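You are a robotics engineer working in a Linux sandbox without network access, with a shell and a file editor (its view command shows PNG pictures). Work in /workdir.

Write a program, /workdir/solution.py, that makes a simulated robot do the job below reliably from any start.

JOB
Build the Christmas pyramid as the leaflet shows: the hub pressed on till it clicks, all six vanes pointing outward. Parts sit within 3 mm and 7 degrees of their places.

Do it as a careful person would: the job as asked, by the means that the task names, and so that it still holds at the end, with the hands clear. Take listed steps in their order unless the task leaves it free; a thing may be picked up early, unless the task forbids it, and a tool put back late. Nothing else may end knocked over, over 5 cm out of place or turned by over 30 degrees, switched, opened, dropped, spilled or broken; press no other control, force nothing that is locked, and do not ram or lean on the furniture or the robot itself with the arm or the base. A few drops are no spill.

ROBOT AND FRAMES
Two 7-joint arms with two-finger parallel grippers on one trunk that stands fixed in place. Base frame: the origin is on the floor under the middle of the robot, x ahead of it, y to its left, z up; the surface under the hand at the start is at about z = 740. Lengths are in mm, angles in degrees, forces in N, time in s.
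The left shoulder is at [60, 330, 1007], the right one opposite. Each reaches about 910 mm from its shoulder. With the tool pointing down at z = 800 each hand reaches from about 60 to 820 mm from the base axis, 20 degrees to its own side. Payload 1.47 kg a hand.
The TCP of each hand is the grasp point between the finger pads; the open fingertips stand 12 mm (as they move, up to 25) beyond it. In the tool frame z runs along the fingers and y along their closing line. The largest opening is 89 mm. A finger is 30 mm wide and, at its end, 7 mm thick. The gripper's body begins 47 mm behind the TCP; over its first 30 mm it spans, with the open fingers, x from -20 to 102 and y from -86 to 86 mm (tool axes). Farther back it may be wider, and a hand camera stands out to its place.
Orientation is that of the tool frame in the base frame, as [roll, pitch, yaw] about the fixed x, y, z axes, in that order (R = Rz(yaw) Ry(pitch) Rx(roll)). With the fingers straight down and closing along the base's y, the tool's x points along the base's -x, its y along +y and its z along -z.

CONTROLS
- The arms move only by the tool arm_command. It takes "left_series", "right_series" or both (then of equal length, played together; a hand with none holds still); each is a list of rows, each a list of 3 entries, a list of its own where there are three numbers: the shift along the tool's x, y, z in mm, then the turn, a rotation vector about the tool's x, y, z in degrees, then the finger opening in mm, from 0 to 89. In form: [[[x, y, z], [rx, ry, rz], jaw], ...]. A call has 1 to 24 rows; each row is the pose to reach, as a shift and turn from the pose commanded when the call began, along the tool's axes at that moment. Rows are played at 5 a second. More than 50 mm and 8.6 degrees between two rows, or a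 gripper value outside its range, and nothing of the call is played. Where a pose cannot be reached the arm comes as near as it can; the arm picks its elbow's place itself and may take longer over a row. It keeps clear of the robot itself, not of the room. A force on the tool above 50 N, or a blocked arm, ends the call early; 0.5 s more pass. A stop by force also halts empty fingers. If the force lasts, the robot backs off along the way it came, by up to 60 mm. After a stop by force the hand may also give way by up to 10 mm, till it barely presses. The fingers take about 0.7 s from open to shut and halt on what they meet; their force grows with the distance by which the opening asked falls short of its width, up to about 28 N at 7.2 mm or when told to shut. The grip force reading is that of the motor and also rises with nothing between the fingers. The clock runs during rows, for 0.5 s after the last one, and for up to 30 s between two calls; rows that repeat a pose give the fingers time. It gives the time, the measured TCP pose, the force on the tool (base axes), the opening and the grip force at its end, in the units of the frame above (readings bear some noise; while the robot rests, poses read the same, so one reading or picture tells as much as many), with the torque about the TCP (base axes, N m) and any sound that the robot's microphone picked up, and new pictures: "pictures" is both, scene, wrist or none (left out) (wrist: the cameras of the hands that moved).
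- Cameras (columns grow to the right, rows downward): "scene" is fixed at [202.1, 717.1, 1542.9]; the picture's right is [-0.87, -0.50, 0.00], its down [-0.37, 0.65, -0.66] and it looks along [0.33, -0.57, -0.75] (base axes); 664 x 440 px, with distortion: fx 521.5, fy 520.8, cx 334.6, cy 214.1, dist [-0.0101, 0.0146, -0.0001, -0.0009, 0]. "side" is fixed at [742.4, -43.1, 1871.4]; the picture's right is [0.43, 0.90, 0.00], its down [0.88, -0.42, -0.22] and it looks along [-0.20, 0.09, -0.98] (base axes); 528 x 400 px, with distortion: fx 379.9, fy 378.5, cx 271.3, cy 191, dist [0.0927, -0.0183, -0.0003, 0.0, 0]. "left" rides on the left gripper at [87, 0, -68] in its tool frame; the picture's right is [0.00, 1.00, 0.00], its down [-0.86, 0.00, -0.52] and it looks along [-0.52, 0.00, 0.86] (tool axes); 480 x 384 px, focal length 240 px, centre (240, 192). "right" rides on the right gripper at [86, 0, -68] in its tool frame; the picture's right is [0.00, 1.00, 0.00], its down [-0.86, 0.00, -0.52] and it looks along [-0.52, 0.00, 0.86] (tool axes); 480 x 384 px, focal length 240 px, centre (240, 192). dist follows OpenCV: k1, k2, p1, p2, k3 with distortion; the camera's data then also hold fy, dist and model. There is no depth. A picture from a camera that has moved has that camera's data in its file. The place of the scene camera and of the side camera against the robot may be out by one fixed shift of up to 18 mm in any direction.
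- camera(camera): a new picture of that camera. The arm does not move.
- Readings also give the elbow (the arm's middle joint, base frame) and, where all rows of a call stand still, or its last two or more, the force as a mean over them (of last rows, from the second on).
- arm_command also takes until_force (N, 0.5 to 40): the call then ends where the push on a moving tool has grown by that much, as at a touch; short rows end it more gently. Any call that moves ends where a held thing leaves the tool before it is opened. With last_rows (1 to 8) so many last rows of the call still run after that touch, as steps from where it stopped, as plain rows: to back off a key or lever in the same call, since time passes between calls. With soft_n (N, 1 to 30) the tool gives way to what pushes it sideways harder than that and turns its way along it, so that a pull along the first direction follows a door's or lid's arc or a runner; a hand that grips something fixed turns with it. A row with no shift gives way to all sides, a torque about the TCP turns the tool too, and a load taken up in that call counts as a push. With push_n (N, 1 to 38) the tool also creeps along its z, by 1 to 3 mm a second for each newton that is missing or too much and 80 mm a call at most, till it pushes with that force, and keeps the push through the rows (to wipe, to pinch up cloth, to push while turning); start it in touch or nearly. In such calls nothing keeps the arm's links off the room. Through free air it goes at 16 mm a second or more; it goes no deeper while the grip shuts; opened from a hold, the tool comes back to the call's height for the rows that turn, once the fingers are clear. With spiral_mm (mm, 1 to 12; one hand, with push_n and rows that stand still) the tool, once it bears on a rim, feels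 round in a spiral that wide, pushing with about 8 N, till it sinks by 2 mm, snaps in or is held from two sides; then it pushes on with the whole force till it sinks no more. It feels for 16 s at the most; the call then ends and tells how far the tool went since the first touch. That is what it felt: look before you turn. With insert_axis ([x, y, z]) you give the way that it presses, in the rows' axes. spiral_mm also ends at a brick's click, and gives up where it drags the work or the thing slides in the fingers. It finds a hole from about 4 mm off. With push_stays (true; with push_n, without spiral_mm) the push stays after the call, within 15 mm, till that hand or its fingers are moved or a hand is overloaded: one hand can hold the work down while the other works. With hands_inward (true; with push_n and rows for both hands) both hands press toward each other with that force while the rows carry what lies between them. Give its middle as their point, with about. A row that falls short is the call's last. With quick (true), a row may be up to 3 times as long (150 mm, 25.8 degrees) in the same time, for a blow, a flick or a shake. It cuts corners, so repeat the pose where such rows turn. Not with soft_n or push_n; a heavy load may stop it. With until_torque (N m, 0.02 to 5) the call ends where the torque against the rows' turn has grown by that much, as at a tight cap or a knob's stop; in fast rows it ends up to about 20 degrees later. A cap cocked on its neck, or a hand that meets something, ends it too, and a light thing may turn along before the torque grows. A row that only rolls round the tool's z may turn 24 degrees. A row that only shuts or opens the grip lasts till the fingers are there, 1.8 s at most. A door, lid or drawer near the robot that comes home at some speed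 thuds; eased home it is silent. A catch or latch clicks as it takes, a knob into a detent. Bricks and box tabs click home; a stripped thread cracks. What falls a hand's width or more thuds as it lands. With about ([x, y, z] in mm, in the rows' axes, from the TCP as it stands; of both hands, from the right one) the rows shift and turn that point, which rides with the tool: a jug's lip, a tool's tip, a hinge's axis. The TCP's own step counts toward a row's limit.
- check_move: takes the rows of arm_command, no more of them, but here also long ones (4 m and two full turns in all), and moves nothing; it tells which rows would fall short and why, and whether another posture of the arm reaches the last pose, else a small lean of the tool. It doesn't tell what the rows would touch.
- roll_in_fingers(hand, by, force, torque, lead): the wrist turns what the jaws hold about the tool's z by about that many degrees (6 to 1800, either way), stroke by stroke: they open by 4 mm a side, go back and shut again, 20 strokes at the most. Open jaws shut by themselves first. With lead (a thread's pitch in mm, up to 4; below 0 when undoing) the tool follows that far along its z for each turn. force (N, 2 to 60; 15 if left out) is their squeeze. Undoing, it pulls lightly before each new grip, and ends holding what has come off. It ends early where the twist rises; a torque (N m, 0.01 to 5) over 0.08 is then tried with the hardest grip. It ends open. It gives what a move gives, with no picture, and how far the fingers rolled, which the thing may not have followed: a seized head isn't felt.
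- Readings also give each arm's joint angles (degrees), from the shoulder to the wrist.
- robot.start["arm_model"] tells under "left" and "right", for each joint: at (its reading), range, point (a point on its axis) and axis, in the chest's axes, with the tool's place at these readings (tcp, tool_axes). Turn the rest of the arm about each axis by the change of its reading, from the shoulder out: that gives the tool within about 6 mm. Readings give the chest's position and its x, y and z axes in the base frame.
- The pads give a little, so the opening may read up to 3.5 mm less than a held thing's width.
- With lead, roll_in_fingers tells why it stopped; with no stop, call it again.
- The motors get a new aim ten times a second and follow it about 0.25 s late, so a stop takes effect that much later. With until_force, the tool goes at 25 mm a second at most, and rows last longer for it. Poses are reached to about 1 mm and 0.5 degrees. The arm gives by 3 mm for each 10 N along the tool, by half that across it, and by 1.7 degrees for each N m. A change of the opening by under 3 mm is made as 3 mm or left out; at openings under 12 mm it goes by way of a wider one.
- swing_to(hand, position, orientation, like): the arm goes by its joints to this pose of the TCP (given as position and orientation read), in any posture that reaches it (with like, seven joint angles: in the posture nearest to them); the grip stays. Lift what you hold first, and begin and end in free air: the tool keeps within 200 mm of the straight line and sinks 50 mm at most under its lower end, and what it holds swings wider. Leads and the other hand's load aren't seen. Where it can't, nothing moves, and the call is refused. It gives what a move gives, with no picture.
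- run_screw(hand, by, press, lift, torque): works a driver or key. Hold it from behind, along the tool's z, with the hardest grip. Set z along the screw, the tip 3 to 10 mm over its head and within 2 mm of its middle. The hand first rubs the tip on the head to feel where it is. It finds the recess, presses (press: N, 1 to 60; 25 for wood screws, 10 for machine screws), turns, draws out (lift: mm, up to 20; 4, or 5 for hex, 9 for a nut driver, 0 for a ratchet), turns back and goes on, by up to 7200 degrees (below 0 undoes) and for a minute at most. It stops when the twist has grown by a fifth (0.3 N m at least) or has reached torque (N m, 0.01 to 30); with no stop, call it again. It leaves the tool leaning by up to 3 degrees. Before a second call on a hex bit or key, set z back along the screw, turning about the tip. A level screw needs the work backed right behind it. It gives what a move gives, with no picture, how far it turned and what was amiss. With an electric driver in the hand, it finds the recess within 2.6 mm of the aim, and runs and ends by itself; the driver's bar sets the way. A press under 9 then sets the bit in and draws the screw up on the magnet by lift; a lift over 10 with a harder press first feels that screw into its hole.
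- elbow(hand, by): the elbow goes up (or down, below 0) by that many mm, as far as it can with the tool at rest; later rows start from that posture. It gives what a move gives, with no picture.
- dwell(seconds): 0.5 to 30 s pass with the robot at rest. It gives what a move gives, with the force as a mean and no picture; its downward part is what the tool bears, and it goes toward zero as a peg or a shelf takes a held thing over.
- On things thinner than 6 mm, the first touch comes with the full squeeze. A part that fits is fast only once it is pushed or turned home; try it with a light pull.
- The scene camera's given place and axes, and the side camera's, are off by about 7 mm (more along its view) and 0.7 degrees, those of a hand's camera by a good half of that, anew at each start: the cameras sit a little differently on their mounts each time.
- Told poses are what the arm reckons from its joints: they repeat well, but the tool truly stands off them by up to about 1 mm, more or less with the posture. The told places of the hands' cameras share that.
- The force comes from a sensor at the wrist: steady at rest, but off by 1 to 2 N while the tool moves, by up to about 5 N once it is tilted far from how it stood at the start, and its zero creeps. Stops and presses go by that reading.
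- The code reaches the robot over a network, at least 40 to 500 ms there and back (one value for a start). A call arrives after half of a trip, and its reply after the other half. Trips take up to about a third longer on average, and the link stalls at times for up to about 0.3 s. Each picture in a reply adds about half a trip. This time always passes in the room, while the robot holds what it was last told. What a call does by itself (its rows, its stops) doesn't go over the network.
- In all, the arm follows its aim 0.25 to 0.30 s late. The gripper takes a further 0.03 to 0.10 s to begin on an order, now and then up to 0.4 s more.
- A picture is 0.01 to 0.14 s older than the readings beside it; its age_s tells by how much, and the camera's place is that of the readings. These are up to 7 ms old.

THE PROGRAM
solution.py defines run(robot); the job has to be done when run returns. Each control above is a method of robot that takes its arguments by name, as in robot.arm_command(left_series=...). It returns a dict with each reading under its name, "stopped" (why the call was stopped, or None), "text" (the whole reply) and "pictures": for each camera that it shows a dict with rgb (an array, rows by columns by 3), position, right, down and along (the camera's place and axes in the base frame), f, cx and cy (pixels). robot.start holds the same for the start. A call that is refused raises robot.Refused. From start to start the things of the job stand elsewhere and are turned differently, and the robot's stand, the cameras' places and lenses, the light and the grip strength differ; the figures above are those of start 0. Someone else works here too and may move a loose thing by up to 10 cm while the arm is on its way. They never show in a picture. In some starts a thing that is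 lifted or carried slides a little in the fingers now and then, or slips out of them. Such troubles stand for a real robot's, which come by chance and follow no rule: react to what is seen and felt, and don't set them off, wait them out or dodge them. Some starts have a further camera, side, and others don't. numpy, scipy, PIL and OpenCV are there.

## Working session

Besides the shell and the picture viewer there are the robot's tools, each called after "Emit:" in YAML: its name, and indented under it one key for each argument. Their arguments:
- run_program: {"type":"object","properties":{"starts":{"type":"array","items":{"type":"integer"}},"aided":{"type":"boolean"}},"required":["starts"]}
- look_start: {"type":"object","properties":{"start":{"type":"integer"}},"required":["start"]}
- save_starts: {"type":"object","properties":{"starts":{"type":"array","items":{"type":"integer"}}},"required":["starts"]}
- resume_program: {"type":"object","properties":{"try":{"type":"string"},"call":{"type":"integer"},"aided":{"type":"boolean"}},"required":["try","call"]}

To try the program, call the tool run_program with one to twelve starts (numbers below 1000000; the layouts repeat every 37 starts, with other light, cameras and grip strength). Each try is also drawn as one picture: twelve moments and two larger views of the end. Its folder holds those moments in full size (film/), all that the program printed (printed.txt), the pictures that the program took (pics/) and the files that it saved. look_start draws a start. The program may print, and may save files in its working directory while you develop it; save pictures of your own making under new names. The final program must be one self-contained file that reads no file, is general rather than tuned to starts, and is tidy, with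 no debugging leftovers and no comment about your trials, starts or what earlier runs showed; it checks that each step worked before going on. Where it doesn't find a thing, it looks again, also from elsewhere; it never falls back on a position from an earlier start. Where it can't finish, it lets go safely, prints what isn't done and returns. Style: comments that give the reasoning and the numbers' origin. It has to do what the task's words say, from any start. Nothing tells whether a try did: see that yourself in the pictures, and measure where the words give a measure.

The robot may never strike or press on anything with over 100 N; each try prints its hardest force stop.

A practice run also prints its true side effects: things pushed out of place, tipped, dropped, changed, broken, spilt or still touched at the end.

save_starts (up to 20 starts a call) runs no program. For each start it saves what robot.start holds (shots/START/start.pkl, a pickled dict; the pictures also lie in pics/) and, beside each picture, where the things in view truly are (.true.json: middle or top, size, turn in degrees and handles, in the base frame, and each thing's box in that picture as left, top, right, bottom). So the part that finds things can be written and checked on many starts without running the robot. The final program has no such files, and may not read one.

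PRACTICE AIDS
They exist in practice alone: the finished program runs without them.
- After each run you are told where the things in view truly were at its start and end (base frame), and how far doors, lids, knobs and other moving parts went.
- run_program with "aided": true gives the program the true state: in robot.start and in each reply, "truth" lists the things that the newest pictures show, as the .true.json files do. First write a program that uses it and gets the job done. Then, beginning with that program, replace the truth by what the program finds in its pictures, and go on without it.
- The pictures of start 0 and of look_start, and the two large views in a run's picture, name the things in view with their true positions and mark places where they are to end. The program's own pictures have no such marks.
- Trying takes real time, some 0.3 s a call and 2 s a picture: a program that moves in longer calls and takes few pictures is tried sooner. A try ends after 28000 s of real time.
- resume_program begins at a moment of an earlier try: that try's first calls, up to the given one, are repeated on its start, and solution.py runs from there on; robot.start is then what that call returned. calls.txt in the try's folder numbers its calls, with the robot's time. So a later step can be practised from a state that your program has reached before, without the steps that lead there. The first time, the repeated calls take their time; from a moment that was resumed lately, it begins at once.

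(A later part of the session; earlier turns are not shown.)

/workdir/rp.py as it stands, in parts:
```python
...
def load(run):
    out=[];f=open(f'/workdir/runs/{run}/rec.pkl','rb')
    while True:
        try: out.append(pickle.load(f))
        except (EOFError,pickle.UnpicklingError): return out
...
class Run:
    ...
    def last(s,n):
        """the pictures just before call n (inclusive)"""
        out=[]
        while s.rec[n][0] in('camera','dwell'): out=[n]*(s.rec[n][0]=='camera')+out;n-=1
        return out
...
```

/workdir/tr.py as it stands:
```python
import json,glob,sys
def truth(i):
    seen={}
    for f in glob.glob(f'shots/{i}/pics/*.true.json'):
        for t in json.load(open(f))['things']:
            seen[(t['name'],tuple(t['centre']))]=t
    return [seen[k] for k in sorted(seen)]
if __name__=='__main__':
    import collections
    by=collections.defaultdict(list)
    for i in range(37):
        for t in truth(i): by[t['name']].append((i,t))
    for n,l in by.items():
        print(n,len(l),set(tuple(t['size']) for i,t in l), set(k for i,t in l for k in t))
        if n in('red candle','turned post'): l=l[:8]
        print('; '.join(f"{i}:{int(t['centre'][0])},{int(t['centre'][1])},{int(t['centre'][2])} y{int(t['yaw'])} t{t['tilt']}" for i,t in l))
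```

Emit:
run_program:
  starts: [204,205,206,207,208,209,210,211,212,213,214,237]

```text
start 204: the program ran to its end; ended at 1551 s after 1095 calls; force stops 0; side effects: none; picture: runs/037_start204/film.png
truly, at the start (base frame, mm): pyramid base middle [669.0, -7.0, 760.0], turned -2.0 degrees; platter spindle middle [669.0, 228.0, 838.0], turned -87.0 degrees; little fir middle [514.0, 41.0, 770.0], turned 25.0 degrees; little fir middle [546.0, 355.0, 770.0], turned 58.0 degrees; little fir middle [767.0, 153.0, 770.0], turned -153.0 degrees; turned post middle [582.0, 223.0, 822.0], turned -87.0 degrees; turned post middle [585.0, 163.0, 822.0], turned -87.0 degrees; red bridge bar middle [474.0, -96.0, 748.0], turned 109.0 degrees; red candle middle [469.0, 277.0, 781.0], turned -87.0 degrees; red candle middle [472.0, 217.0, 781.0], turned -87.0 degrees; red candle middle [475.0, 157.0, 781.0], turned -87.0 degrees; red candle middle [524.0, 280.0, 781.0], turned -87.0 degrees; wooden vane middle [603.0, -257.0, 768.0], turned -90.0 degrees; wooden vane middle [775.0, -410.0, 760.0], turned 157.0 degrees; wooden vane middle [727.0, -166.0, 760.0], turned -100.0 degrees; wooden vane middle [529.0, -340.0, 749.0], turned -72.0 degrees
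truly, at the end (base frame, mm): pyramid base middle [669.0, -7.0, 760.0], turned -2.0 degrees; platter spindle middle [670.0, -7.0, 839.0], turned -119.0 degrees; little fir middle [697.0, 10.0, 801.0], turned -160.0 degrees; little fir middle [641.0, 9.0, 801.0], turned -51.0 degrees; little fir middle [670.0, -39.0, 801.0], turned -149.0 degrees; turned post middle [743.0, -9.0, 824.0], turned 71.0 degrees; turned post middle [595.0, -4.0, 824.0], turned -104.0 degrees; red bridge bar middle [670.0, -7.0, 892.0], turned -2.0 degrees; red candle middle [603.0, -68.0, 802.0], turned 16.0 degrees; red candle middle [608.0, 60.0, 802.0], turned 142.0 degrees; red candle middle [731.0, -73.0, 802.0], turned -107.0 degrees; red candle middle [736.0, 55.0, 802.0], turned 123.0 degrees; wooden vane middle [731.0, -4.0, 956.0], turned 2.0 degrees; wooden vane middle [641.0, -61.0, 956.0], turned -118.0 degrees; wooden vane middle [698.0, 48.0, 956.0], turned 62.0 degrees; wooden vane middle [637.0, 45.0, 956.0], turned 122.0 degrees
The pyramid is built.

start 205: the program ran to its end; ended at 1877 s after 1152 calls; force stops 0; side effects: none; picture: runs/037_start205/film.png
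truly, at the start (base frame, mm): pyramid base middle [469.0, 47.0, 760.0], turned -90.0 degrees; platter spindle middle [559.0, 324.0, 838.0], turned -88.0 degrees; little fir middle [660.0, 275.0, 770.0], turned 62.0 degrees; little fir middle [580.0, 184.0, 770.0], turned -79.0 degrees; little fir middle [358.0, 473.0, 770.0], turned 38.0 degrees; turned post middle [472.0, 321.0, 822.0], turned -88.0 degrees; turned post middle [475.0, 261.0, 822.0], turned -88.0 degrees; red bridge bar middle [298.0, 74.0, 748.0], turned -69.0 degrees; red candle middle [360.0, 376.0, 781.0], turned -88.0 degrees; red candle middle [362.0, 316.0, 781.0], turned -88.0 degrees; red candle middle [365.0, 256.0, 781.0], turned -88.0 degrees; red candle middle [415.0, 379.0, 781.0], turned -88.0 degrees; wooden vane middle [662.0, -262.0, 749.0], turned 10.0 degrees; wooden vane middle [630.0, -118.0, 749.0], turned -68.0 degrees; wooden vane middle [468.0, -132.0, 760.0], turned -85.0 degrees; wooden vane middle [371.0, -334.0, 749.0], turned -62.0 degrees
truly, at the end (base frame, mm): pyramid base middle [469.0, 47.0, 760.0], turned -90.0 degrees; platter spindle middle [469.0, 47.0, 839.0], turned -150.0 degrees; little fir middle [453.0, 19.0, 801.0], turned 71.0 degrees; little fir middle [502.0, 47.0, 801.0], turned -22.0 degrees; little fir middle [452.0, 76.0, 801.0], turned 122.0 degrees; turned post middle [469.0, 121.0, 824.0], turned -133.0 degrees; turned post middle [469.0, -27.0, 824.0], turned -131.0 degrees; red bridge bar middle [469.0, 47.0, 892.0], turned -90.0 degrees; red candle middle [404.0, 111.0, 802.0], turned 106.0 degrees; red candle middle [533.0, 111.0, 802.0], turned -10.0 degrees; red candle middle [533.0, -17.0, 802.0], turned 148.0 degrees; red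 candle middle [405.0, -18.0, 802.0], turned 111.0 degrees; wooden vane middle [470.0, 108.0, 956.0], turned 89.0 degrees; wooden vane middle [417.0, 78.0, 956.0], turned 149.0 degrees; wooden vane middle [521.0, 15.0, 956.0], turned -31.0 degrees; wooden vane middle [468.0, -14.0, 956.0], turned -91.0 degrees
Trying again: the vane has slid in the fingers.
Trying again: the vane has slipped out of the fingers.
The pyramid is built.

start 206: the program ran to its end; ended at 1681 s after 1188 calls; force stops 0; side effects: none; picture: runs/037_start206/film.png
truly, at the start (base frame, mm): pyramid base middle [588.0, 0.0, 760.0], turned -90.0 degrees; platter spindle middle [714.0, 176.0, 833.0], turned -80.0 degrees; little fir middle [493.0, 421.0, 770.0], turned 15.0 degrees; little fir middle [572.0, 402.0, 770.0], turned -90.0 degrees; little fir middle [383.0, 318.0, 770.0], turned 121.0 degrees; turned post middle [573.0, 265.0, 822.0], turned -86.0 degrees; turned post middle [577.0, 205.0, 822.0], turned -86.0 degrees; red bridge bar middle [428.0, 62.0, 748.0], turned 65.0 degrees; red candle middle [460.0, 318.0, 781.0], turned -86.0 degrees; red candle middle [464.0, 258.0, 781.0], turned -86.0 degrees; red candle middle [467.0, 198.0, 781.0], turned -86.0 degrees; red candle middle [515.0, 321.0, 781.0], turned -86.0 degrees; wooden vane middle [423.0, -75.0, 749.0], turned 26.0 degrees; wooden vane middle [399.0, -297.0, 749.0], turned -71.0 degrees; wooden vane middle [786.0, -216.0, 749.0], turned -104.0 degrees; wooden vane middle [595.0, -407.0, 760.0], turned 38.0 degrees
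truly, at the end (base frame, mm): pyramid base middle [588.0, 0.0, 760.0], turned -90.0 degrees; platter spindle middle [588.0, 0.0, 839.0], turned -30.0 degrees; little fir middle [572.0, -28.0, 801.0], turned -101.0 degrees; little fir middle [621.0, 0.0, 801.0], turned -5.0 degrees; little fir middle [572.0, 28.0, 801.0], turned -158.0 degrees; turned post middle [588.0, 74.0, 824.0], turned -96.0 degrees; turned post middle [588.0, -74.0, 824.0], turned -104.0 degrees; red bridge bar middle [588.0, 0.0, 892.0], turned 90.0 degrees; red candle middle [524.0, -64.0, 802.0], turned 119.0 degrees; red candle middle [524.0, 64.0, 802.0], turned 169.0 degrees; red candle middle [652.0, -64.0, 802.0], turned 86.0 degrees; red candle middle [652.0, 64.0, 802.0], turned 3.0 degrees; wooden vane middle [535.0, 30.0, 956.0], turned 151.0 degrees; wooden vane middle [641.0, 31.0, 956.0], turned 31.0 degrees; wooden vane middle [535.0, -32.0, 956.0], turned -149.0 degrees; wooden vane middle [641.0, -31.0, 956.0], turned -29.0 degrees
Trying again: the left arm was stopped on its way: stopped (left hand): the held thing left the tool; the commanded pose is now the measured one.
Trying again: the left arm was stopped on its way: stopped (left hand): the held thing left the tool; the commanded pose is now the measured one.
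The pyramid is built.

start 207: the program ran to its end; ended at 1701 s after 1115 calls; force stops 0; side effects: none; picture: runs/037_start207/film.png
truly, at the start (base frame, mm): pyramid base middle [491.0, -101.0, 760.0], turned 140.0 degrees; platter spindle middle [546.0, 166.0, 838.0], turned -92.0 degrees; little fir middle [271.0, 209.0, 770.0], turned 22.0 degrees; little fir middle [224.0, -66.0, 770.0], turned -60.0 degrees; little fir middle [394.0, 351.0, 770.0], turned 9.0 degrees; turned post middle [459.0, 169.0, 822.0], turned -92.0 degrees; turned post middle [457.0, 109.0, 822.0], turned -92.0 degrees; red bridge bar middle [311.0, -47.0, 748.0], turned -100.0 degrees; red candle middle [351.0, 232.0, 781.0], turned -92.0 degrees; red candle middle [349.0, 172.0, 781.0], turned -92.0 degrees; red candle middle [347.0, 112.0, 781.0], turned -92.0 degrees; red candle middle [406.0, 230.0, 781.0], turned -92.0 degrees; wooden vane middle [703.0, -366.0, 749.0], turned -29.0 degrees; wooden vane middle [266.0, -384.0, 749.0], turned -51.0 degrees; wooden vane middle [533.0, -307.0, 768.0], turned -90.0 degrees; wooden vane middle [403.0, -437.0, 768.0], turned -90.0 degrees
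truly, at the end (base frame, mm): pyramid base middle [491.0, -101.0, 760.0], turned 140.0 degrees; platter spindle middle [491.0, -101.0, 839.0], turned 20.0 degrees; little fir middle [502.0, -132.0, 801.0], turned -71.0 degrees; little fir middle [512.0, -76.0, 801.0], turned 22.0 degrees; little fir middle [458.0, -95.0, 801.0], turned -162.0 degrees; turned post middle [434.0, -54.0, 824.0], turned -62.0 degrees; turned post middle [548.0, -148.0, 824.0], turned -115.0 degrees; red bridge bar middle [491.0, -102.0, 892.0], turned -40.0 degrees; red candle middle [483.0, -11.0, 802.0], turned -15.0 degrees; red candle middle [499.0, -191.0, 802.0], turned 67.0 degrees; red candle middle [581.0, -92.0, 802.0], turned -164.0 degrees; red candle middle [401.0, -109.0, 802.0], turned 124.0 degrees; wooden vane middle [503.0, -41.0, 956.0], turned 79.0 degrees; wooden vane middle [445.0, -61.0, 956.0], turned 139.0 degrees; wooden vane middle [549.0, -82.0, 956.0], turned 19.0 degrees; wooden vane middle [537.0, -142.0, 956.0], turned -41.0 degrees
Trying again: the vane could not be brought to a seat as it was held.
The pyramid is built.

start 208: the program ran to its end; ended at 1488 s after 1077 calls; force stops 0; side effects: none; picture: runs/037_start208/film.png
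truly, at the start (base frame, mm): pyramid base middle [650.0, -80.0, 760.0], turned 73.0 degrees; platter spindle middle [571.0, 362.0, 833.0], turned 148.0 degrees; little fir middle [392.0, 120.0, 770.0], turned 125.0 degrees; little fir middle [430.0, 326.0, 770.0], turned -98.0 degrees; little fir middle [681.0, 292.0, 751.0], turned 175.0 degrees; turned post middle [573.0, 160.0, 822.0], turned -90.0 degrees; turned post middle [573.0, 100.0, 822.0], turned -90.0 degrees; red bridge bar middle [416.0, -42.0, 748.0], turned 106.0 degrees; red candle middle [463.0, 220.0, 781.0], turned -90.0 degrees; red candle middle [463.0, 160.0, 781.0], turned -90.0 degrees; red candle middle [463.0, 100.0, 781.0], turned -90.0 degrees; red candle middle [518.0, 220.0, 781.0], turned -90.0 degrees; wooden vane middle [683.0, -228.0, 749.0], turned -6.0 degrees; wooden vane middle [460.0, -370.0, 749.0], turned -141.0 degrees; wooden vane middle [628.0, -505.0, 760.0], turned 118.0 degrees; wooden vane middle [802.0, -517.0, 749.0], turned -71.0 degrees
truly, at the end (base frame, mm): pyramid base middle [650.0, -80.0, 760.0], turned 73.0 degrees; platter spindle middle [651.0, -80.0, 839.0], turned -47.0 degrees; little fir middle [682.0, -90.0, 801.0], turned 61.0 degrees; little fir middle [643.0, -48.0, 801.0], turned 0.0 degrees; little fir middle [627.0, -102.0, 801.0], turned 98.0 degrees; turned post middle [629.0, -151.0, 824.0], turned -138.0 degrees; turned post middle [672.0, -9.0, 824.0], turned -87.0 degrees; red bridge bar middle [651.0, -80.0, 892.0], turned 73.0 degrees; red candle middle [608.0, 0.0, 802.0], turned 78.0 degrees; red candle middle [693.0, -159.0, 802.0], turned 100.0 degrees; red candle middle [730.0, -38.0, 802.0], turned 91.0 degrees; red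 candle middle [571.0, -123.0, 802.0], turned -115.0 degrees; wooden vane middle [592.0, -92.0, 956.0], turned -169.0 degrees; wooden vane middle [671.0, -22.0, 956.0], turned 71.0 degrees; wooden vane middle [712.0, -67.0, 955.0], turned 11.0 degrees; wooden vane middle [632.0, -138.0, 956.0], turned -109.0 degrees
The pyramid is built.

start 209: the program ran to its end; ended at 1419 s after 1028 calls; force stops 0; side effects: none; picture: runs/037_start209/film.png
truly, at the start (base frame, mm): pyramid base middle [608.0, 7.0, 760.0], turned -179.0 degrees; platter spindle middle [482.0, 400.0, 833.0], turned -77.0 degrees; little fir middle [455.0, 33.0, 770.0], turned 127.0 degrees; little fir middle [689.0, 217.0, 770.0], turned 72.0 degrees; little fir middle [463.0, -20.0, 770.0], turned -96.0 degrees; turned post middle [523.0, 210.0, 822.0], turned -90.0 degrees; turned post middle [523.0, 150.0, 822.0], turned -90.0 degrees; red bridge bar middle [356.0, -45.0, 748.0], turned -97.0 degrees; red candle middle [413.0, 270.0, 781.0], turned -90.0 degrees; red candle middle [413.0, 210.0, 781.0], turned -90.0 degrees; red candle middle [413.0, 150.0, 781.0], turned -90.0 degrees; red candle middle [468.0, 270.0, 781.0], turned -90.0 degrees; wooden vane middle [428.0, -482.0, 749.0], turned -104.0 degrees; wooden vane middle [614.0, -168.0, 749.0], turned -170.0 degrees; wooden vane middle [746.0, -421.0, 749.0], turned -166.0 degrees; wooden vane middle [408.0, -112.0, 749.0], turned 78.0 degrees
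truly, at the end (base frame, mm): pyramid base middle [608.0, 7.0, 760.0], turned -179.0 degrees; platter spindle middle [608.0, 7.0, 839.0], turned 124.0 degrees; little fir middle [635.0, 25.0, 801.0], turned 172.0 degrees; little fir middle [579.0, 21.0, 801.0], turned 88.0 degrees; little fir middle [610.0, -26.0, 801.0], turned 132.0 degrees; turned post middle [534.0, 5.0, 824.0], turned -110.0 degrees; turned post middle [682.0, 8.0, 824.0], turned 15.0 degrees; red bridge bar middle [608.0, 7.0, 892.0], turned -179.0 degrees; red candle middle [543.0, 69.0, 802.0], turned 58.0 degrees; red candle middle [545.0, -58.0, 802.0], turned -131.0 degrees; red candle middle [673.0, -56.0, 802.0], turned -138.0 degrees; red candle middle [670.0, 72.0, 802.0], turned -14.0 degrees; wooden vane middle [548.0, 4.0, 956.0], turned -177.0 degrees; wooden vane middle [581.0, -48.0, 956.0], turned -117.0 degrees; wooden vane middle [637.0, 61.0, 956.0], turned 63.0 degrees; wooden vane middle [642.0, -45.0, 956.0], turned -57.0 degrees
The pyramid is built.

start 210: the program ran to its end; ended at 1894 s after 1128 calls; force stops 0; side effects: none; picture: runs/037_start210/film.png
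truly, at the start (base frame, mm): pyramid base middle [451.0, -70.0, 760.0], turned 13.0 degrees; platter spindle middle [679.0, 168.0, 825.0], turned -115.0 degrees; little fir middle [263.0, 114.0, 770.0], turned 11.0 degrees; little fir middle [629.0, -52.0, 770.0], turned 123.0 degrees; little fir middle [288.0, 207.0, 751.0], turned -88.0 degrees; turned post middle [480.0, 150.0, 822.0], turned -90.0 degrees; turned post middle [481.0, 90.0, 822.0], turned -90.0 degrees; red bridge bar middle [286.0, -88.0, 748.0], turned 96.0 degrees; red candle middle [370.0, 209.0, 781.0], turned -90.0 degrees; red candle middle [370.0, 149.0, 781.0], turned -90.0 degrees; red candle middle [371.0, 89.0, 781.0], turned -90.0 degrees; red candle middle [425.0, 210.0, 781.0], turned -90.0 degrees; wooden vane middle [406.0, -239.0, 749.0], turned 146.0 degrees; wooden vane middle [643.0, -552.0, 761.0], turned 119.0 degrees; wooden vane middle [342.0, -325.0, 749.0], turned 1.0 degrees; wooden vane middle [351.0, -437.0, 749.0], turned -5.0 degrees
truly, at the end (base frame, mm): pyramid base middle [451.0, -70.0, 760.0], turned 13.0 degrees; platter spindle middle [451.0, -70.0, 839.0], turned 132.0 degrees; little fir middle [476.0, -48.0, 801.0], turned -31.0 degrees; little fir middle [458.0, -102.0, 801.0], turned 157.0 degrees; little fir middle [420.0, -60.0, 801.0], turned 125.0 degrees; turned post middle [523.0, -54.0, 824.0], turned -110.0 degrees; turned post middle [379.0, -86.0, 824.0], turned -118.0 degrees; red bridge bar middle [452.0, -70.0, 892.0], turned 13.0 degrees; red candle middle [403.0, -146.0, 802.0], turned 118.0 degrees; red candle middle [528.0, -118.0, 802.0], turned -129.0 degrees; red candle middle [500.0, 6.0, 802.0], turned -31.0 degrees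; red candle middle [375.0, -22.0, 802.0], turned -14.0 degrees; wooden vane middle [410.0, -25.0, 956.0], turned 132.0 degrees; wooden vane middle [511.0, -57.0, 956.0], turned 12.0 degrees; wooden vane middle [493.0, -115.0, 956.0], turned -48.0 degrees; wooden vane middle [433.0, -128.0, 956.0], turned -108.0 degrees
Trying again: the spindle cannot be gripped where it seems to lie.
The pyramid is built.

start 211: the program ran to its end; ended at 1901 s after 1166 calls; force stops 0; side effects: none; picture: runs/037_start211/film.png
truly, at the start (base frame, mm): pyramid base middle [673.0, 0.0, 760.0], turned 175.0 degrees; platter spindle middle [649.0, 238.0, 838.0], turned -84.0 degrees; little fir middle [373.0, 48.0, 770.0], turned 167.0 degrees; little fir middle [470.0, 50.0, 770.0], turned 6.0 degrees; little fir middle [417.0, 360.0, 751.0], turned 8.0 degrees; turned post middle [563.0, 229.0, 822.0], turned -84.0 degrees; turned post middle [570.0, 169.0, 822.0], turned -84.0 degrees; red bridge bar middle [440.0, -99.0, 748.0], turned -120.0 degrees; red candle middle [447.0, 276.0, 781.0], turned -84.0 degrees; red candle middle [454.0, 217.0, 781.0], turned -84.0 degrees; red candle middle [460.0, 157.0, 781.0], turned -84.0 degrees; red candle middle [502.0, 282.0, 781.0], turned -84.0 degrees; wooden vane middle [725.0, -187.0, 749.0], turned -91.0 degrees; wooden vane middle [438.0, -235.0, 749.0], turned 5.0 degrees; wooden vane middle [520.0, -38.0, 749.0], turned 84.0 degrees; wooden vane middle [774.0, -430.0, 749.0], turned -141.0 degrees
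truly, at the end (base frame, mm): pyramid base middle [673.0, 0.0, 760.0], turned 175.0 degrees; platter spindle middle [673.0, 0.0, 839.0], turned 174.0 degrees; little fir middle [676.0, 33.0, 801.0], turned -86.0 degrees; little fir middle [700.0, -19.0, 801.0], turned -51.0 degrees; little fir middle [643.0, -13.0, 801.0], turned -167.0 degrees; turned post middle [600.0, 7.0, 824.0], turned -96.0 degrees; turned post middle [747.0, -7.0, 824.0], turned -165.0 degrees; red bridge bar middle [674.0, 0.0, 892.0], turned -5.0 degrees; red candle middle [604.0, -58.0, 802.0], turned 15.0 degrees; red candle middle [616.0, 69.0, 802.0], turned 111.0 degrees; red candle middle [731.0, -70.0, 802.0], turned -33.0 degrees; red candle middle [743.0, 58.0, 802.0], turned 2.0 degrees; wooden vane middle [612.0, 2.0, 956.0], turned 178.0 degrees; wooden vane middle [702.0, -54.0, 956.0], turned -62.0 degrees; wooden vane middle [706.0, 52.0, 956.0], turned 58.0 degrees; wooden vane middle [641.0, -52.0, 956.0], turned -122.0 degrees
Trying again: the right arm was stopped on its way: stopped (right hand): the held thing left the tool; the commanded pose is now the measured one.
Trying again: the vane is not where it was.
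The pyramid is built.

start 212: the program ran to its end; ended at 1887 s after 1157 calls; force stops 0; side effects: none; picture: runs/037_start212/film.png
truly, at the start (base frame, mm): pyramid base middle [497.0, -35.0, 760.0], turned -91.0 degrees; platter spindle middle [536.0, 306.0, 833.0], turned -123.0 degrees; little fir middle [356.0, 350.0, 770.0], turned -58.0 degrees; little fir middle [332.0, 74.0, 770.0], turned 31.0 degrees; little fir middle [633.0, -72.0, 770.0], turned -26.0 degrees; turned post middle [473.0, 210.0, 822.0], turned -90.0 degrees; turned post middle [473.0, 150.0, 822.0], turned -90.0 degrees; red bridge bar middle [329.0, -75.0, 748.0], turned -87.0 degrees; red candle middle [363.0, 270.0, 781.0], turned -90.0 degrees; red candle middle [363.0, 210.0, 781.0], turned -90.0 degrees; red candle middle [363.0, 150.0, 781.0], turned -90.0 degrees; red candle middle [418.0, 270.0, 781.0], turned -90.0 degrees; wooden vane middle [424.0, -200.0, 760.0], turned -148.0 degrees; wooden vane middle [518.0, -257.0, 768.0], turned -90.0 degrees; wooden vane middle [629.0, -453.0, 749.0], turned -110.0 degrees; wooden vane middle [396.0, -407.0, 749.0], turned 63.0 degrees
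truly, at the end (base frame, mm): pyramid base middle [497.0, -35.0, 760.0], turned -91.0 degrees; platter spindle middle [497.0, -35.0, 839.0], turned -153.0 degrees; little fir middle [479.0, -63.0, 801.0], turned 164.0 degrees; little fir middle [530.0, -37.0, 801.0], turned -39.0 degrees; little fir middle [482.0, -6.0, 801.0], turned -22.0 degrees; turned post middle [495.0, -109.0, 824.0], turned -176.0 degrees; turned post middle [499.0, 39.0, 824.0], turned -109.0 degrees; red bridge bar middle [497.0, -36.0, 892.0], turned -92.0 degrees; red candle middle [435.0, 30.0, 802.0], turned 82.0 degrees; red candle middle [559.0, -101.0, 802.0], turned -77.0 degrees; red candle middle [562.0, 27.0, 802.0], turned -84.0 degrees; red candle middle [432.0, -98.0, 802.0], turned -140.0 degrees; wooden vane middle [548.0, -70.0, 956.0], turned -35.0 degrees; wooden vane middle [553.0, -10.0, 956.0], turned 25.0 degrees; wooden vane middle [503.0, 25.0, 956.0], turned 85.0 degrees; wooden vane middle [442.0, -61.0, 956.0], turned -155.0 degrees
The pyramid is built.

start 213: the program ran to its end; ended at 1506 s after 1105 calls; force stops 0; side effects: none; picture: runs/037_start213/film.png
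truly, at the start (base frame, mm): pyramid base middle [693.0, -92.0, 760.0], turned -2.0 degrees; platter spindle middle [735.0, 365.0, 833.0], turned 135.0 degrees; little fir middle [828.0, -16.0, 770.0], turned -24.0 degrees; little fir middle [642.0, 35.0, 770.0], turned 109.0 degrees; little fir middle [585.0, 87.0, 770.0], turned -58.0 degrees; turned post middle [669.0, 254.0, 822.0], turned -101.0 degrees; turned post middle [657.0, 195.0, 822.0], turned -101.0 degrees; red bridge bar middle [520.0, -69.0, 748.0], turned -92.0 degrees; red candle middle [573.0, 334.0, 781.0], turned -101.0 degrees; red candle middle [561.0, 275.0, 781.0], turned -101.0 degrees; red candle middle [549.0, 217.0, 781.0], turned -101.0 degrees; red candle middle [626.0, 324.0, 781.0], turned -101.0 degrees; wooden vane middle [494.0, -288.0, 749.0], turned 163.0 degrees; wooden vane middle [880.0, -299.0, 749.0], turned 106.0 degrees; wooden vane middle [827.0, -149.0, 749.0], turned 77.0 degrees; wooden vane middle [644.0, -404.0, 768.0], turned -87.0 degrees
truly, at the end (base frame, mm): pyramid base middle [693.0, -92.0, 760.0], turned -2.0 degrees; platter spindle middle [693.0, -92.0, 839.0], turned 122.0 degrees; little fir middle [664.0, -76.0, 801.0], turned -20.0 degrees; little fir middle [721.0, -74.0, 801.0], turned 48.0 degrees; little fir middle [694.0, -125.0, 801.0], turned -81.0 degrees; turned post middle [619.0, -89.0, 824.0], turned -43.0 degrees; turned post middle [767.0, -94.0, 824.0], turned 177.0 degrees; red bridge bar middle [693.0, -92.0, 892.0], turned 178.0 degrees; red candle middle [631.0, -26.0, 802.0], turned -103.0 degrees; red candle middle [759.0, -30.0, 802.0], turned -24.0 degrees; red candle middle [755.0, -158.0, 802.0], turned -125.0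 degrees; red candle middle [627.0, -154.0, 802.0], turned 20.0 degrees; wooden vane middle [660.0, -143.0, 956.0], turned -123.0 degrees; wooden vane middle [632.0, -89.0, 956.0], turned 178.0 degrees; wooden vane middle [665.0, -37.0, 956.0], turned 117.0 degrees; wooden vane middle [726.0, -40.0, 956.0], turned 58.0 degrees
The pyramid is built.

start 214: the program ran to its end; ended at 1520 s after 1079 calls; force stops 0; side effects: none; picture: runs/037_start214/film.png
truly, at the start (base frame, mm): pyramid base middle [584.0, 59.0, 760.0], turned 178.0 degrees; platter spindle middle [657.0, 344.0, 833.0], turned 99.0 degrees; little fir middle [330.0, 200.0, 770.0], turned -122.0 degrees; little fir middle [729.0, 85.0, 770.0], turned -124.0 degrees; little fir middle [475.0, 406.0, 751.0], turned -33.0 degrees; turned post middle [514.0, 270.0, 822.0], turned -91.0 degrees; turned post middle [512.0, 210.0, 822.0], turned -91.0 degrees; red bridge bar middle [390.0, 69.0, 748.0], turned 67.0 degrees; red candle middle [405.0, 333.0, 781.0], turned -91.0 degrees; red candle middle [404.0, 273.0, 781.0], turned -91.0 degrees; red candle middle [402.0, 213.0, 781.0], turned -91.0 degrees; red candle middle [460.0, 331.0, 781.0], turned -91.0 degrees; wooden vane middle [666.0, -143.0, 749.0], turned -32.0 degrees; wooden vane middle [799.0, -249.0, 749.0], turned 46.0 degrees; wooden vane middle [405.0, -367.0, 749.0], turned -140.0 degrees; wooden vane middle [370.0, -196.0, 749.0], turned -126.0 degrees
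truly, at the end (base frame, mm): pyramid base middle [584.0, 59.0, 760.0], turned 178.0 degrees; platter spindle middle [584.0, 59.0, 839.0], turned 121.0 degrees; little fir middle [585.0, 26.0, 801.0], turned -153.0 degrees; little fir middle [612.0, 76.0, 801.0], turned -160.0 degrees; little fir middle [556.0, 75.0, 801.0], turned 6.0 degrees; turned post middle [510.0, 61.0, 824.0], turned -121.0 degrees; turned post middle [658.0, 57.0, 824.0], turned -130.0 degrees; red bridge bar middle [585.0, 59.0, 892.0], turned -2.0 degrees; red candle middle [518.0, -3.0, 802.0], turned 167.0 degrees; red candle middle [522.0, 125.0, 802.0], turned -22.0 degrees; red candle middle [646.0, -7.0, 802.0], turned -166.0 degrees; red candle middle [650.0, 121.0, 802.0], turned -69.0 degrees; wooden vane middle [617.0, 111.0, 956.0], turned 58.0 degrees; wooden vane middle [552.0, 7.0, 956.0], turned -122.0 degrees; wooden vane middle [523.0, 61.0, 956.0], turned 178.0 degrees; wooden vane middle [613.0, 5.0, 956.0], turned -62.0 degrees
Trying again: the left arm was stopped on its way: stopped (left hand): the held thing left the tool; the commanded pose is now the measured one.
The pyramid is built.

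start 237: the program ran to its end; ended at 1481 s after 1080 calls; force stops 0; side effects: none; picture: runs/037_start237/film.png
truly, at the start (base frame, mm): pyramid base middle [673.0, 74.0, 760.0], turned -91.0 degrees; platter spindle middle [749.0, 376.0, 833.0], turned -150.0 degrees; little fir middle [439.0, 146.0, 770.0], turned 100.0 degrees; little fir middle [768.0, 206.0, 770.0], turned 121.0 degrees; little fir middle [552.0, 179.0, 770.0], turned 80.0 degrees; turned post middle [604.0, 331.0, 822.0], turned -91.0 degrees; turned post middle [602.0, 271.0, 822.0], turned -91.0 degrees; red bridge bar middle [492.0, 14.0, 748.0], turned -46.0 degrees; red candle middle [495.0, 393.0, 781.0], turned -91.0 degrees; red candle middle [494.0, 333.0, 781.0], turned -91.0 degrees; red candle middle [492.0, 273.0, 781.0], turned -91.0 degrees; red candle middle [550.0, 392.0, 781.0], turned -91.0 degrees; wooden vane middle [612.0, -116.0, 760.0], turned -117.0 degrees; wooden vane middle [475.0, -273.0, 749.0], turned -70.0 degrees; wooden vane middle [800.0, -100.0, 749.0], turned -84.0 degrees; wooden vane middle [878.0, -292.0, 749.0], turned -162.0 degrees
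truly, at the end (base frame, mm): pyramid base middle [673.0, 74.0, 760.0], turned -91.0 degrees; platter spindle middle [673.0, 74.0, 839.0], turned -148.0 degrees; little fir middle [706.0, 75.0, 801.0], turned -143.0 degrees; little fir middle [658.0, 45.0, 801.0], turned 94.0 degrees; little fir middle [656.0, 102.0, 801.0], turned -177.0 degrees; turned post middle [673.0, 0.0, 824.0], turned -120.0 degrees; turned post middle [674.0, 148.0, 824.0], turned -101.0 degrees; red bridge bar middle [673.0, 74.0, 892.0], turned -90.0 degrees; red candle middle [609.0, 11.0, 802.0], turned -160.0 degrees; red candle middle [736.0, 10.0, 802.0], turned -51.0 degrees; red candle middle [738.0, 137.0, 802.0], turned 74.0 degrees; red candle middle [610.0, 139.0, 802.0], turned -127.0 degrees; wooden vane middle [728.0, 45.0, 956.0], turned -28.0 degrees; wooden vane middle [676.0, 12.0, 956.0], turned -88.0 degrees; wooden vane middle [619.0, 102.0, 956.0], turned 152.0 degrees; wooden vane middle [622.0, 41.0, 956.0], turned -148.0 degrees
The pyramid is built.
```

```bash
cd /workdir; grep -l CRASH runs/037*/log.txt; grep -H "STRAYED\|UNSLID\|refused" runs/037*/log.txt | cut -c1-200; grep -H "MISHAP" runs/037*/log.txt | cut -c1-170; grep -H " final " runs/037*/log.txt | awk '{print $1,$4,$5}' | sort -k3 | head -5; grep -n -B12 -A12 "cannot be gripped" runs/037_start210/log.txt | cut -c1-200
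```

```text
runs/037_start204/log.txt:248 refused left [ 18. 39. -0. 48. -2. 93. -59.] [ 35. 42. -8. 70. -12. 42. -145.]
runs/037_start205/log.txt:1068 refused left [ 67. -2. -6. 123. 82. -7. 120.] [ -6. -45. 36. 115. 42. 54. 165.]
runs/037_start207/log.txt:897 refused left [ 17. -22. -2. 108. -2. 73. -45.] [ 39. -18. 12. 118. -1. 52. -90.]
runs/037_start207/log.txt:900 refused left [ 32. -19. 7. 115. -2. 59. -75.] [ 39. -18. 12. 118. -1. 52. -90.]
runs/037_start207/log.txt:906 refused left [ 39. -21. 10. 118. -2. 53. -87.] [ 39. -18. 12. 118. -1. 52. -90.]
runs/037_start207/log.txt:911 refused left [ 41. -24. 10. 118. -2. 52. -89.] [ 39. -18. 12. 118. -1. 52. -90.]
runs/037_start207/log.txt:912 refused left [ 41. -24. 10. 118. -2. 52. -89.] [ 35. -20. 7. 120. 14. 54. -125.]
runs/037_start207/log.txt:913 refused left [ 41. -24. 10. 118. -2. 52. -89.] [ 35. -20. 7. 120. 14. 54. -125.]
runs/037_start207/log.txt:918 refused left [ 41. -20. 5. 112. 6. 59. -111.] [ 35. -20. 7. 120. 14. 54. -125.]
runs/037_start207/log.txt:923 refused left [ 38. -26. 5. 117. 11. 56. -120.] [ 35. -20. 7. 120. 14. 54. -125.]
runs/037_start207/log.txt:924 refused left [ 38. -26. 5. 117. 11. 56. -120.] [ 45. 4. 14. 86. -14. 82. -120.]
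runs/037_start207/log.txt:926 refused left [ 39. -16. 10. 106. 3. 65. -121.] [ 45. 4. 14. 86. -14. 82. -120.]
runs/037_start207/log.txt:932 refused left [ 40. -2. 17. 89. -11. 79. -120.] [ 45. 4. 14. 86. -14. 82. -120.]
runs/037_start207/log.txt:937 refused left [ 41. -2. 18. 86. -14. 82. -120.] [ 45. 4. 14. 86. -14. 82. -120.]
runs/037_start207/log.txt:938 refused left [ 41. -2. 18. 86. -14. 82. -120.] [ 52. -4. 2. 97. -8. 75. -145.]
runs/037_start207/log.txt:940 refused left [ 40. -2. 17. 90. -12. 79. -129.] [ 52. -4. 2. 97. -8. 75. -145.]
runs/037_start207/log.txt:945 refused left [ 46. -10. 8. 95. -9. 76. -140.] [ 52. -4. 2. 97. -8. 75. -145.]
runs/037_start207/log.txt:950 refused left [ 51. -10. 3. 96. -9. 75. -145.] [ 52. -4. 2. 97. -8. 75. -145.]
runs/037_start207/log.txt:951 refused left [ 51. -10. 3. 96. -9. 75. -145.] [ 56. -9. 4. 108. -20. 60. -55.]
runs/037_start207/log.txt:952 refused left [ 51. -10. 3. 96. -9. 75. -145.] [ 56. -9. 4. 108. -20. 60. -55.]
runs/037_start207/log.txt:957 refused left [ 72. -8. -12. 95. -18. 72. -85.] [ 56. -9. 4. 108. -20. 60. -55.]
runs/037_start207/log.txt:962 refused left [ 60. -15. -0. 104. -18. 64. -66.] [ 56. -9. 4. 108. -20. 60. -55.]
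runs/037_start208/log.txt:475 refused right [ 55. 48. 1. 64. -13. 78. -50.] [13. 27. -6. 62. 20. 77. 65.]
runs/037_start208/log.txt:865 refused right [ -7. 61. -8. 53. 9. 51. 145.] [ 64. 9. -45. 89. -53. 84. 35.]
runs/037_start211/log.txt:858 refused right [-19. 49. 11. 78. 38. 44. -81.] [ -9. 16. 35. 112. -33. 6. -155.]
runs/037_start212/log.txt:841 refused right [-5. 36. -2. 92. -8. 51. 18.] [ -16. 15. 10. 108. 70. 112. -105.]
runs/037_start212/log.txt:1098 refused right [ 6. -15. 52. 85. -20. 94. -85.] [ 4. 5. 53. 85. -19. 93. -85.]
runs/037_start212/log.txt:1099 refused right [ 6. -15. 52. 85. -20. 94. -85.] [ 4. 5. 53. 85. -19. 93. -85.]
runs/037_start212/log.txt:1100 refused right [ 6. -15. 52. 85. -20. 94. -85.] [ 4. -4. 53. 85. -19. 93. -85.]
runs/037_start212/log.txt:1105 refused right [ 4. -15. 52. 86. -19. 93. -85.] [ 4. 5. 53. 85. -19. 93. -85.]
runs/037_start212/log.txt:1107 refused right [ -2. -4. 62. 77. -26. 97. -54.] [ 22. -4. 36. 99. -25. 79. -20.]
runs/037_start212/log.txt:1108 refused right [ -2. -4. 62. 77. -26. 97. -54.] [ 22. -4. 36. 99. -25. 79. -20.]
runs/037_start212/log.txt:1109 refused right [ -2. -4. 62. 77. -26. 97. -54.] [ 10. -13. 49. 88. -25. 88. -37.]
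runs/037_start212/log.txt:1113 refused right [ 0. -12. 62. 77. -27. 98. -53.] [ 22. -4. 36. 99. -25. 79. -20.]
runs/037_start213/log.txt:139 refused left [ 32. 37. -5. 84. 3. 37. -14.] [ 22. 55. 5. 59. 24. 50. 115.]
runs/037_start213/log.txt:292 refused right [ 40. 50. -2. 58. 19. 45. 147.] [ 30. 40. -10. 73. -18. 46. -130.]
runs/037_start213/log.txt:293 refused right [ 40. 50. -2. 58. 19. 45. 147.] [ 30. 40. -10. 73. -18. 46. -130.]
runs/037_start213/log.txt:839 refused right [-20. 55. 3. 62. 27. 50. 113.] [ 18. 30. -1. 65. 3. 71. -10.]
runs/037_start214/log.txt:239 refused right [ 18. 12. 13. 83. 13. 84. -40.] [ 22. 31. 36. 94. -30. 44. -150.]
runs/037_start214/log.txt:242 refused right [ 21. 24. 28. 90. -16. 58. -113.] [ 22. 31. 36. 94. -30. 44. -150.]
runs/037_start214/log.txt:248 refused right [ 23. 29. 34. 91. -26. 49. -145.] [ 22. 31. 36. 94. -30. 44. -150.]
runs/037_start214/log.txt:253 refused right [ 19. 25. 39. 93. -26. 51. -150.] [ 22. 31. 36. 94. -30. 44. -150.]
runs/037_start237/log.txt:865 refused left [61. 50. -5. 89. 10. -7. 99.] [ 81. 13. -45. 107. -59. 61. -5.]
runs/037_start205/log.txt:667 MISHAP the vane has slid in the fingers
runs/037_start205/log.txt:776 MISHAP the vane has slipped out of the fingers
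runs/037_start206/log.txt:796 MISHAP the left arm was stopped on its way: stopped (left hand): the held thing left the tool; the commanded pose is now the measured one
runs/037_start206/log.txt:1107 MISHAP the left arm was stopped on its way: stopped (left hand): the held thing left the tool; the commanded pose is now the measured one
runs/037_start207/log.txt:1014 MISHAP the vane could not be brought to a seat as it was held
runs/037_start210/log.txt:46 MISHAP the spindle cannot be gripped where it seems to lie
runs/037_start211/log.txt:861 MISHAP the right arm was stopped on its way: stopped (right hand): the held thing left the tool; the commanded pose is now the measured one
runs/037_start211/log.txt:1055 MISHAP the vane is not where it was
runs/037_start214/log.txt:389 MISHAP the left arm was stopped on its way: stopped (left hand): the held thing left the tool; the commanded pose is now the measured one
runs/037_start204/log.txt:1093 0.74 [
runs/037_start204/log.txt:1093 0.83 [
runs/037_start204/log.txt:1093 0.84 [
runs/037_start204/log.txt:1093 0.85 [
runs/037_start204/log.txt:1093 0.85 [
1-38 spindle t=58 cpu 31 1.1 lw16l-45t25(0.0,0.3)-lw16l-45t45(0.0,0.8) [740. 175. 824.] tilt 24
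2-46 follow 0.95 0.95 speed 2.27 [844.9 187.6 738.9] [143.1 0.2] t 97.4
3-46 spindle t=97 cpu 34 no plan
4:46 MISHAP the spindle cannot be gripped where it seems to lie
5-46 search ['spindle'] [927.43 197.24 823.95]
6-60 refind base 0.44 23 [1.2 0.2]
7-60 found; missing []
8-60 spindle t=122 cpu 53 7.0 lw16l75t55(0.5,4.1)-lw16l75t75(0.5,2.4) [906. 195. 824.] tilt 25
9-68 follow 0.94 0.94 speed -0.00 [868.6 191.2 739.6] [2.1 0.5] t 147.2
10-68 spindle t=147 cpu 73 7.3 lw16l75t55(0.8,4.1)-lw16l75t75(0.8,2.3) [908. 196. 824.] tilt 25
11-75 follow 0.93 0.93 speed -0.00 [869.3 190.3 739.7] [1.6 0.5] t 178.7
12-78 reach_in short 0.4 [ 0. -0.1 0.4]
13-79 pinch width 15.8 of 15.8 [-0.1 -0.2 0.4]
14-83 held merit 0.88 [ 0.3 -0.1 0.3 0.1 -0. 0.1] width 15.8
15-83 deliver 2.1 lw16l75t55(0.0,0.0)-lw16l75t75(0.0,2.1)
16-86 host [0.87] [-0.1 -0.3 -0.4 -0. 0.1 -0.1] eye [ 91. -159. 156.]
```

View /workdir/runs/037_start206/film.png

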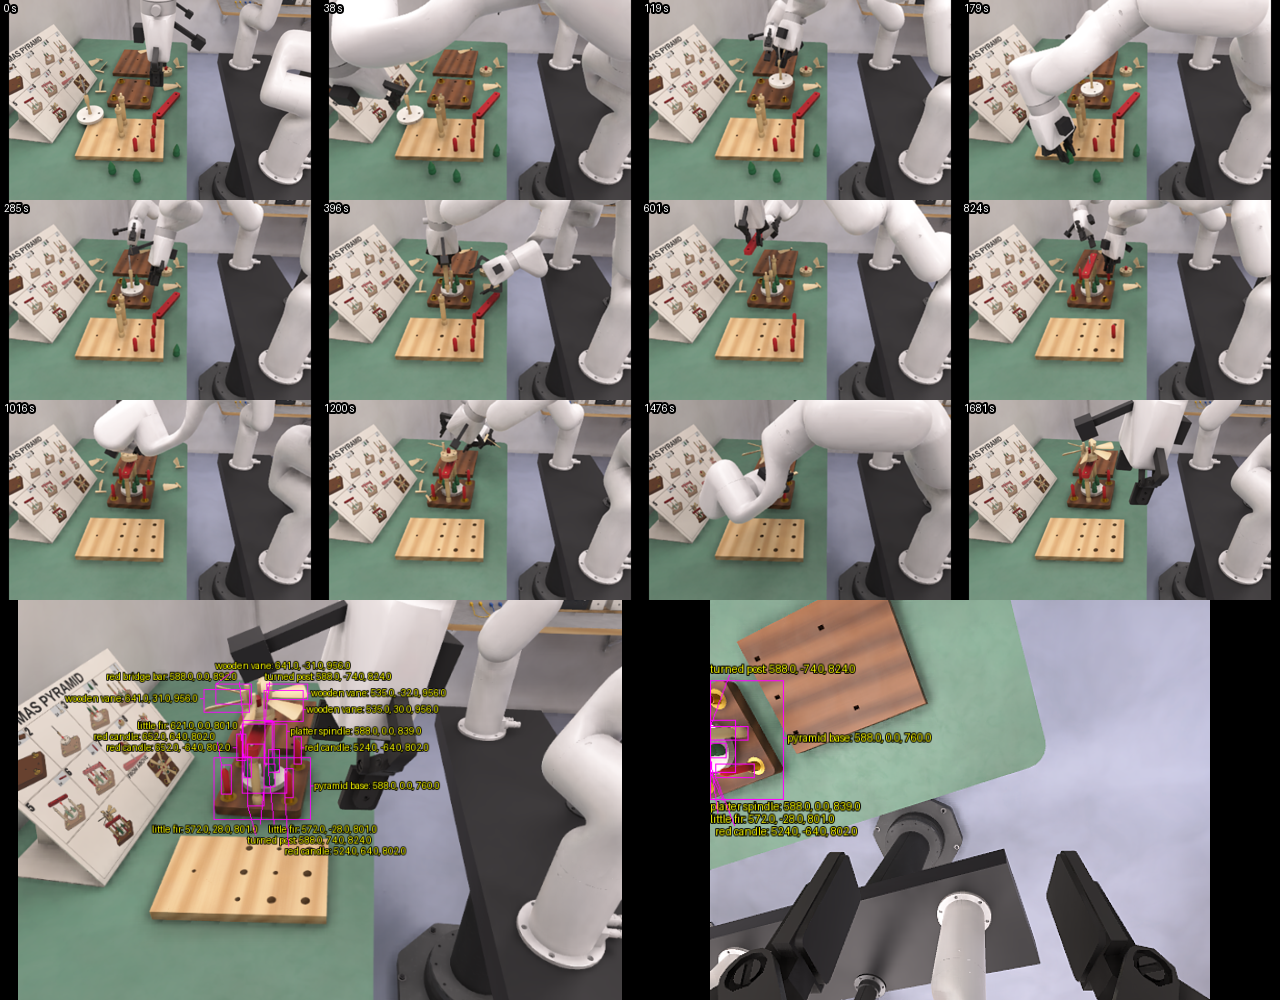

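```bash
cd /workdir; export OMP_NUM_THREADS=1 OPENBLAS_NUM_THREADS=1; cat > q72.py <<'E'
from rp import *
import sys,collections
for run in sys.argv[1:]:
    rec=load(run);last=None
    for n,(name,k,r,_) in enumerate(rec):
        if isinstance(r,str):
            s=k.get('hand');o='left' if s=='right' else 'right'
            print(run[-3:],n,s,np.round(last[s+'_position']),'->',np.round(k['position']),'| other',np.round(last[o+'_position']),'|',r[:150])
        elif 'left_position' in r: last=r
E
python q72.py 037_start207 037_start212 037_start214 037_start213 037_start208; sed -n '/^88[0-9] /,/^102[0-9] /p' runs/037_start207/log.txt | grep -v refused | cut -c1-160
```

```text
207 897 left [ 479.  226. 1194.] -> [ 372.  -53. 1134.] | other [ 438.  -31. 1004.] | it found no way there; nothing moved
207 900 left [ 431.   33. 1155.] -> [ 372.  -53. 1134.] | other [ 438.  -31. 1004.] | it found no way there; nothing moved
207 906 left [ 378.  -35. 1162.] -> [ 372.  -53. 1134.] | other [ 438.  -31. 1004.] | it found no way there; nothing moved
207 911 left [ 359.  -43. 1184.] -> [ 366.  -48. 1160.] | other [ 438.  -31. 1004.] | it found no way there; nothing moved
207 912 left [ 359.  -43. 1184.] -> [ 389.  -19. 1134.] | other [ 438.  -31. 1004.] | it found no way there; nothing moved
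207 913 left [ 359.  -43. 1184.] -> [ 370.  -34. 1166.] | other [ 438.  -31. 1004.] | it found no way there; nothing moved
207 918 left [ 380.  -29. 1190.] -> [ 385.  -25. 1162.] | other [ 438.  -31. 1004.] | it found no way there; nothing moved
207 923 left [ 372.  -13. 1201.] -> [ 381.  -17. 1168.] | other [ 438.  -31. 1004.] | it found no way there; nothing moved
207 924 left [ 372.  -13. 1201.] -> [ 381.  -91. 1142.] | other [ 438.  -31. 1004.] | it found no way there; nothing moved
207 926 left [ 371.  -45. 1182.] -> [ 374.  -70. 1162.] | other [ 438.  -31. 1004.] | it found no way there; nothing moved
207 932 left [ 373.  -79. 1176.] -> [ 381.  -91. 1142.] | other [ 438.  -31. 1004.] | it found no way there; nothing moved
207 937 left [ 369.  -78. 1197.] -> [ 376.  -85. 1170.] | other [ 438.  -31. 1004.] | it found no way there; nothing moved
207 938 left [ 369.  -78. 1197.] -> [ 385.  -58. 1142.] | other [ 438.  -31. 1004.] | it found no way there; nothing moved
207 940 left [ 375.  -73. 1179.] -> [ 380.  -66. 1161.] | other [ 438.  -31. 1004.] | it found no way there; nothing moved
207 945 left [ 370.  -50. 1207.] -> [ 378.  -54. 1175.] | other [ 438.  -31. 1004.] | it found no way there; nothing moved
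207 950 left [ 375.  -44. 1195.] -> [ 380.  -52. 1169.] | other [ 438.  -31. 1004.] | it found no way there; nothing moved
207 951 left [ 375.  -44. 1195.] -> [ 366.  -91. 1135.] | other [ 438.  -31. 1004.] | it found no way there; nothing moved
207 952 left [ 375.  -44. 1195.] -> [ 375.  -60. 1175.] | other [ 438.  -31. 1004.] | it found no way there; nothing moved
207 957 left [ 374.  -77. 1197.] -> [ 371.  -85. 1166.] | other [ 438.  -31. 1004.] | it found no way there; nothing moved
207 962 left [ 361.  -70. 1208.] -> [ 364.  -82. 1172.] | other [ 438.  -31. 1004.] | it found no way there; nothing moved
212 841 right [ 668. -426.  818.] -> [ 474. -140. 1108.] | other [606.  63. 974.] | it found no way there; nothing moved
212 1098 right [ 329.   12. 1259.] -> [ 398.   16. 1143.] | other [ 442.  -78. 1030.] | it found no way there; nothing moved
212 1099 right [ 329.   12. 1259.] -> [ 356.   15. 1222.] | other [ 442.  -78. 1030.] | it found no way there; nothing moved
212 1100 right [ 329.   12. 1259.] -> [ 345.   14. 1239.] | other [ 442.  -78. 1030.] | it found no way there; nothing moved
212 1105 right [ 332.   13. 1254.] -> [ 369.   16. 1201.] | other [ 442.  -78. 1030.] | it found no way there; nothing moved
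212 1107 right [ 366.   22. 1260.] -> [ 390.   35. 1132.] | other [ 442.  -78. 1030.] | it found no way there; nothing moved
212 1108 right [ 366.   22. 1260.] -> [ 377.   30. 1220.] | other [ 442.  -78. 1030.] | it found no way there; nothing moved
212 1109 right [ 366.   22. 1260.] -> [ 359.   26. 1257.] | other [ 442.  -78. 1030.] | it found no way there; nothing moved
212 1113 right [ 323.   24. 1303.] -> [ 353.   29. 1255.] | other [ 442.  -78. 1030.] | it found no way there; nothing moved
214 239 right [ 498.  -11. 1102.] -> [481. 179. 927.] | other [504.  60. 840.] | it found no way there; nothing moved
214 242 right [518.  98. 971.] -> [481. 179. 927.] | other [504.  61. 840.] | it found no way there; nothing moved
214 248 right [493. 165. 953.] -> [481. 179. 927.] | other [504.  60. 840.] | it found no way there; nothing moved
214 253 right [476. 164. 980.] -> [479. 172. 954.] | other [504.  61. 840.] | it found no way there; nothing moved
213 139 left [695.   4. 900.] -> [717. -61. 869.] | other [ 698. -189.  873.] | it found no way there; nothing moved
213 292 right [654. 189. 936.] -> [699. 101. 935.] | other [ 400.  470. 1130.] | it found no way there; nothing moved
213 293 right [654. 189. 936.] -> [699. 101. 935.] | other [ 400.  470. 1130.] | it found no way there; nothing moved
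213 839 right [ 793. -501.  842.] -> [ 697. -117. 1051.] | other [ 655.   45. 1081.] | it found no way there; nothing moved
208 475 right [462. 162. 858.] -> [ 695. -162. 1119.] | other [ 400.  470. 1130.] | it found no way there; nothing moved
208 865 right [ 810. -472.  819.] -> [ 605. -311. 1204.] | other [ 670.   63. 1077.] | it found no way there; nothing moved
882 reach_in short 0.4 [-1.9 2.4 -1.6]
883 pinch width 2.6 of 2.4 [-1.9 2.3 -1.3]
887 held merit 0.84 [-0.1 0.2 0. -0.2 -0.3 -0.1] width 2.6
887 deliver 1.7 rw2l-120t61(0.0,0.0)-rw2l-120t106(0.0,1.7)
891 rotor hub 0.89 893 [2.3 0.1]
891 rotor spindle 0.87 279 [0.5 0.6]
891 host [0.89] [ 0.1 -0.3 0. 0. -0. 0.4] eye [-199. 1. 249.]
970 work [0.8 0.83] slip [-0.2 -0.1 0.6 -0.4 -0.4 -0.3] h 30.9
970 line_up off [-0.3 -0.4 10.9] [0.2 0.1 0.4]
975 work [0.81 0.8 ] slip [-0.2 -0.1 0.4 -0.5 -0.3 -0.3] h 20.0
975 line_up off [ 0. -0. 5.5] [ 0.2 0.1 -0. ]
978 lower to -2.0 got 0.3 [-2.1 -1.3 4.1]
981 work [0.82 0.85] slip [-0. -0.1 0.4 -0.6 -0.4 -0.2] h -0.1
986 seated merit 0.80 [-0.6 0.6 0.3] [-0.2 4. -0.3]
986 vane t=1460 cpu 275 no plan
995 confirm vane merit 0.91 moved 1.5
995 [0.93] [ 571.1 -527.9 749.4] tilt 86.6
998 reach_in short 0.3 [-0.7 0.4 -0.4]
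999 pinch width 9.3 of 8.8 [-0.7 0.3 -0.4]
1003 held merit 0.83 [-0.5 0.3 0.1 -0.2 0.5 0.3] width 9.3
1003 deliver None
1003 lay_down at [266. 54. 745.]
1010 held merit 0.85 [-0.7 0.3 0.1 -0.2 0.6 0.6] width 9.0
1012 ! r touch
1014 MISHAP the vane could not be brought to a seat as it was held
1014 vane t=1548 cpu 336 5.9 rw2l-140t59(1.8,0.8)=>lw6l-10t10(0.1,1.7) [269. 10. 749.] tilt 86
1019 confirm vane merit 0.87 moved 2.6
1019 [0.87 0.78] [267.4 11.7 747.9] tilt 86.5
1025 confirm vane merit 0.88 moved 2.4
```

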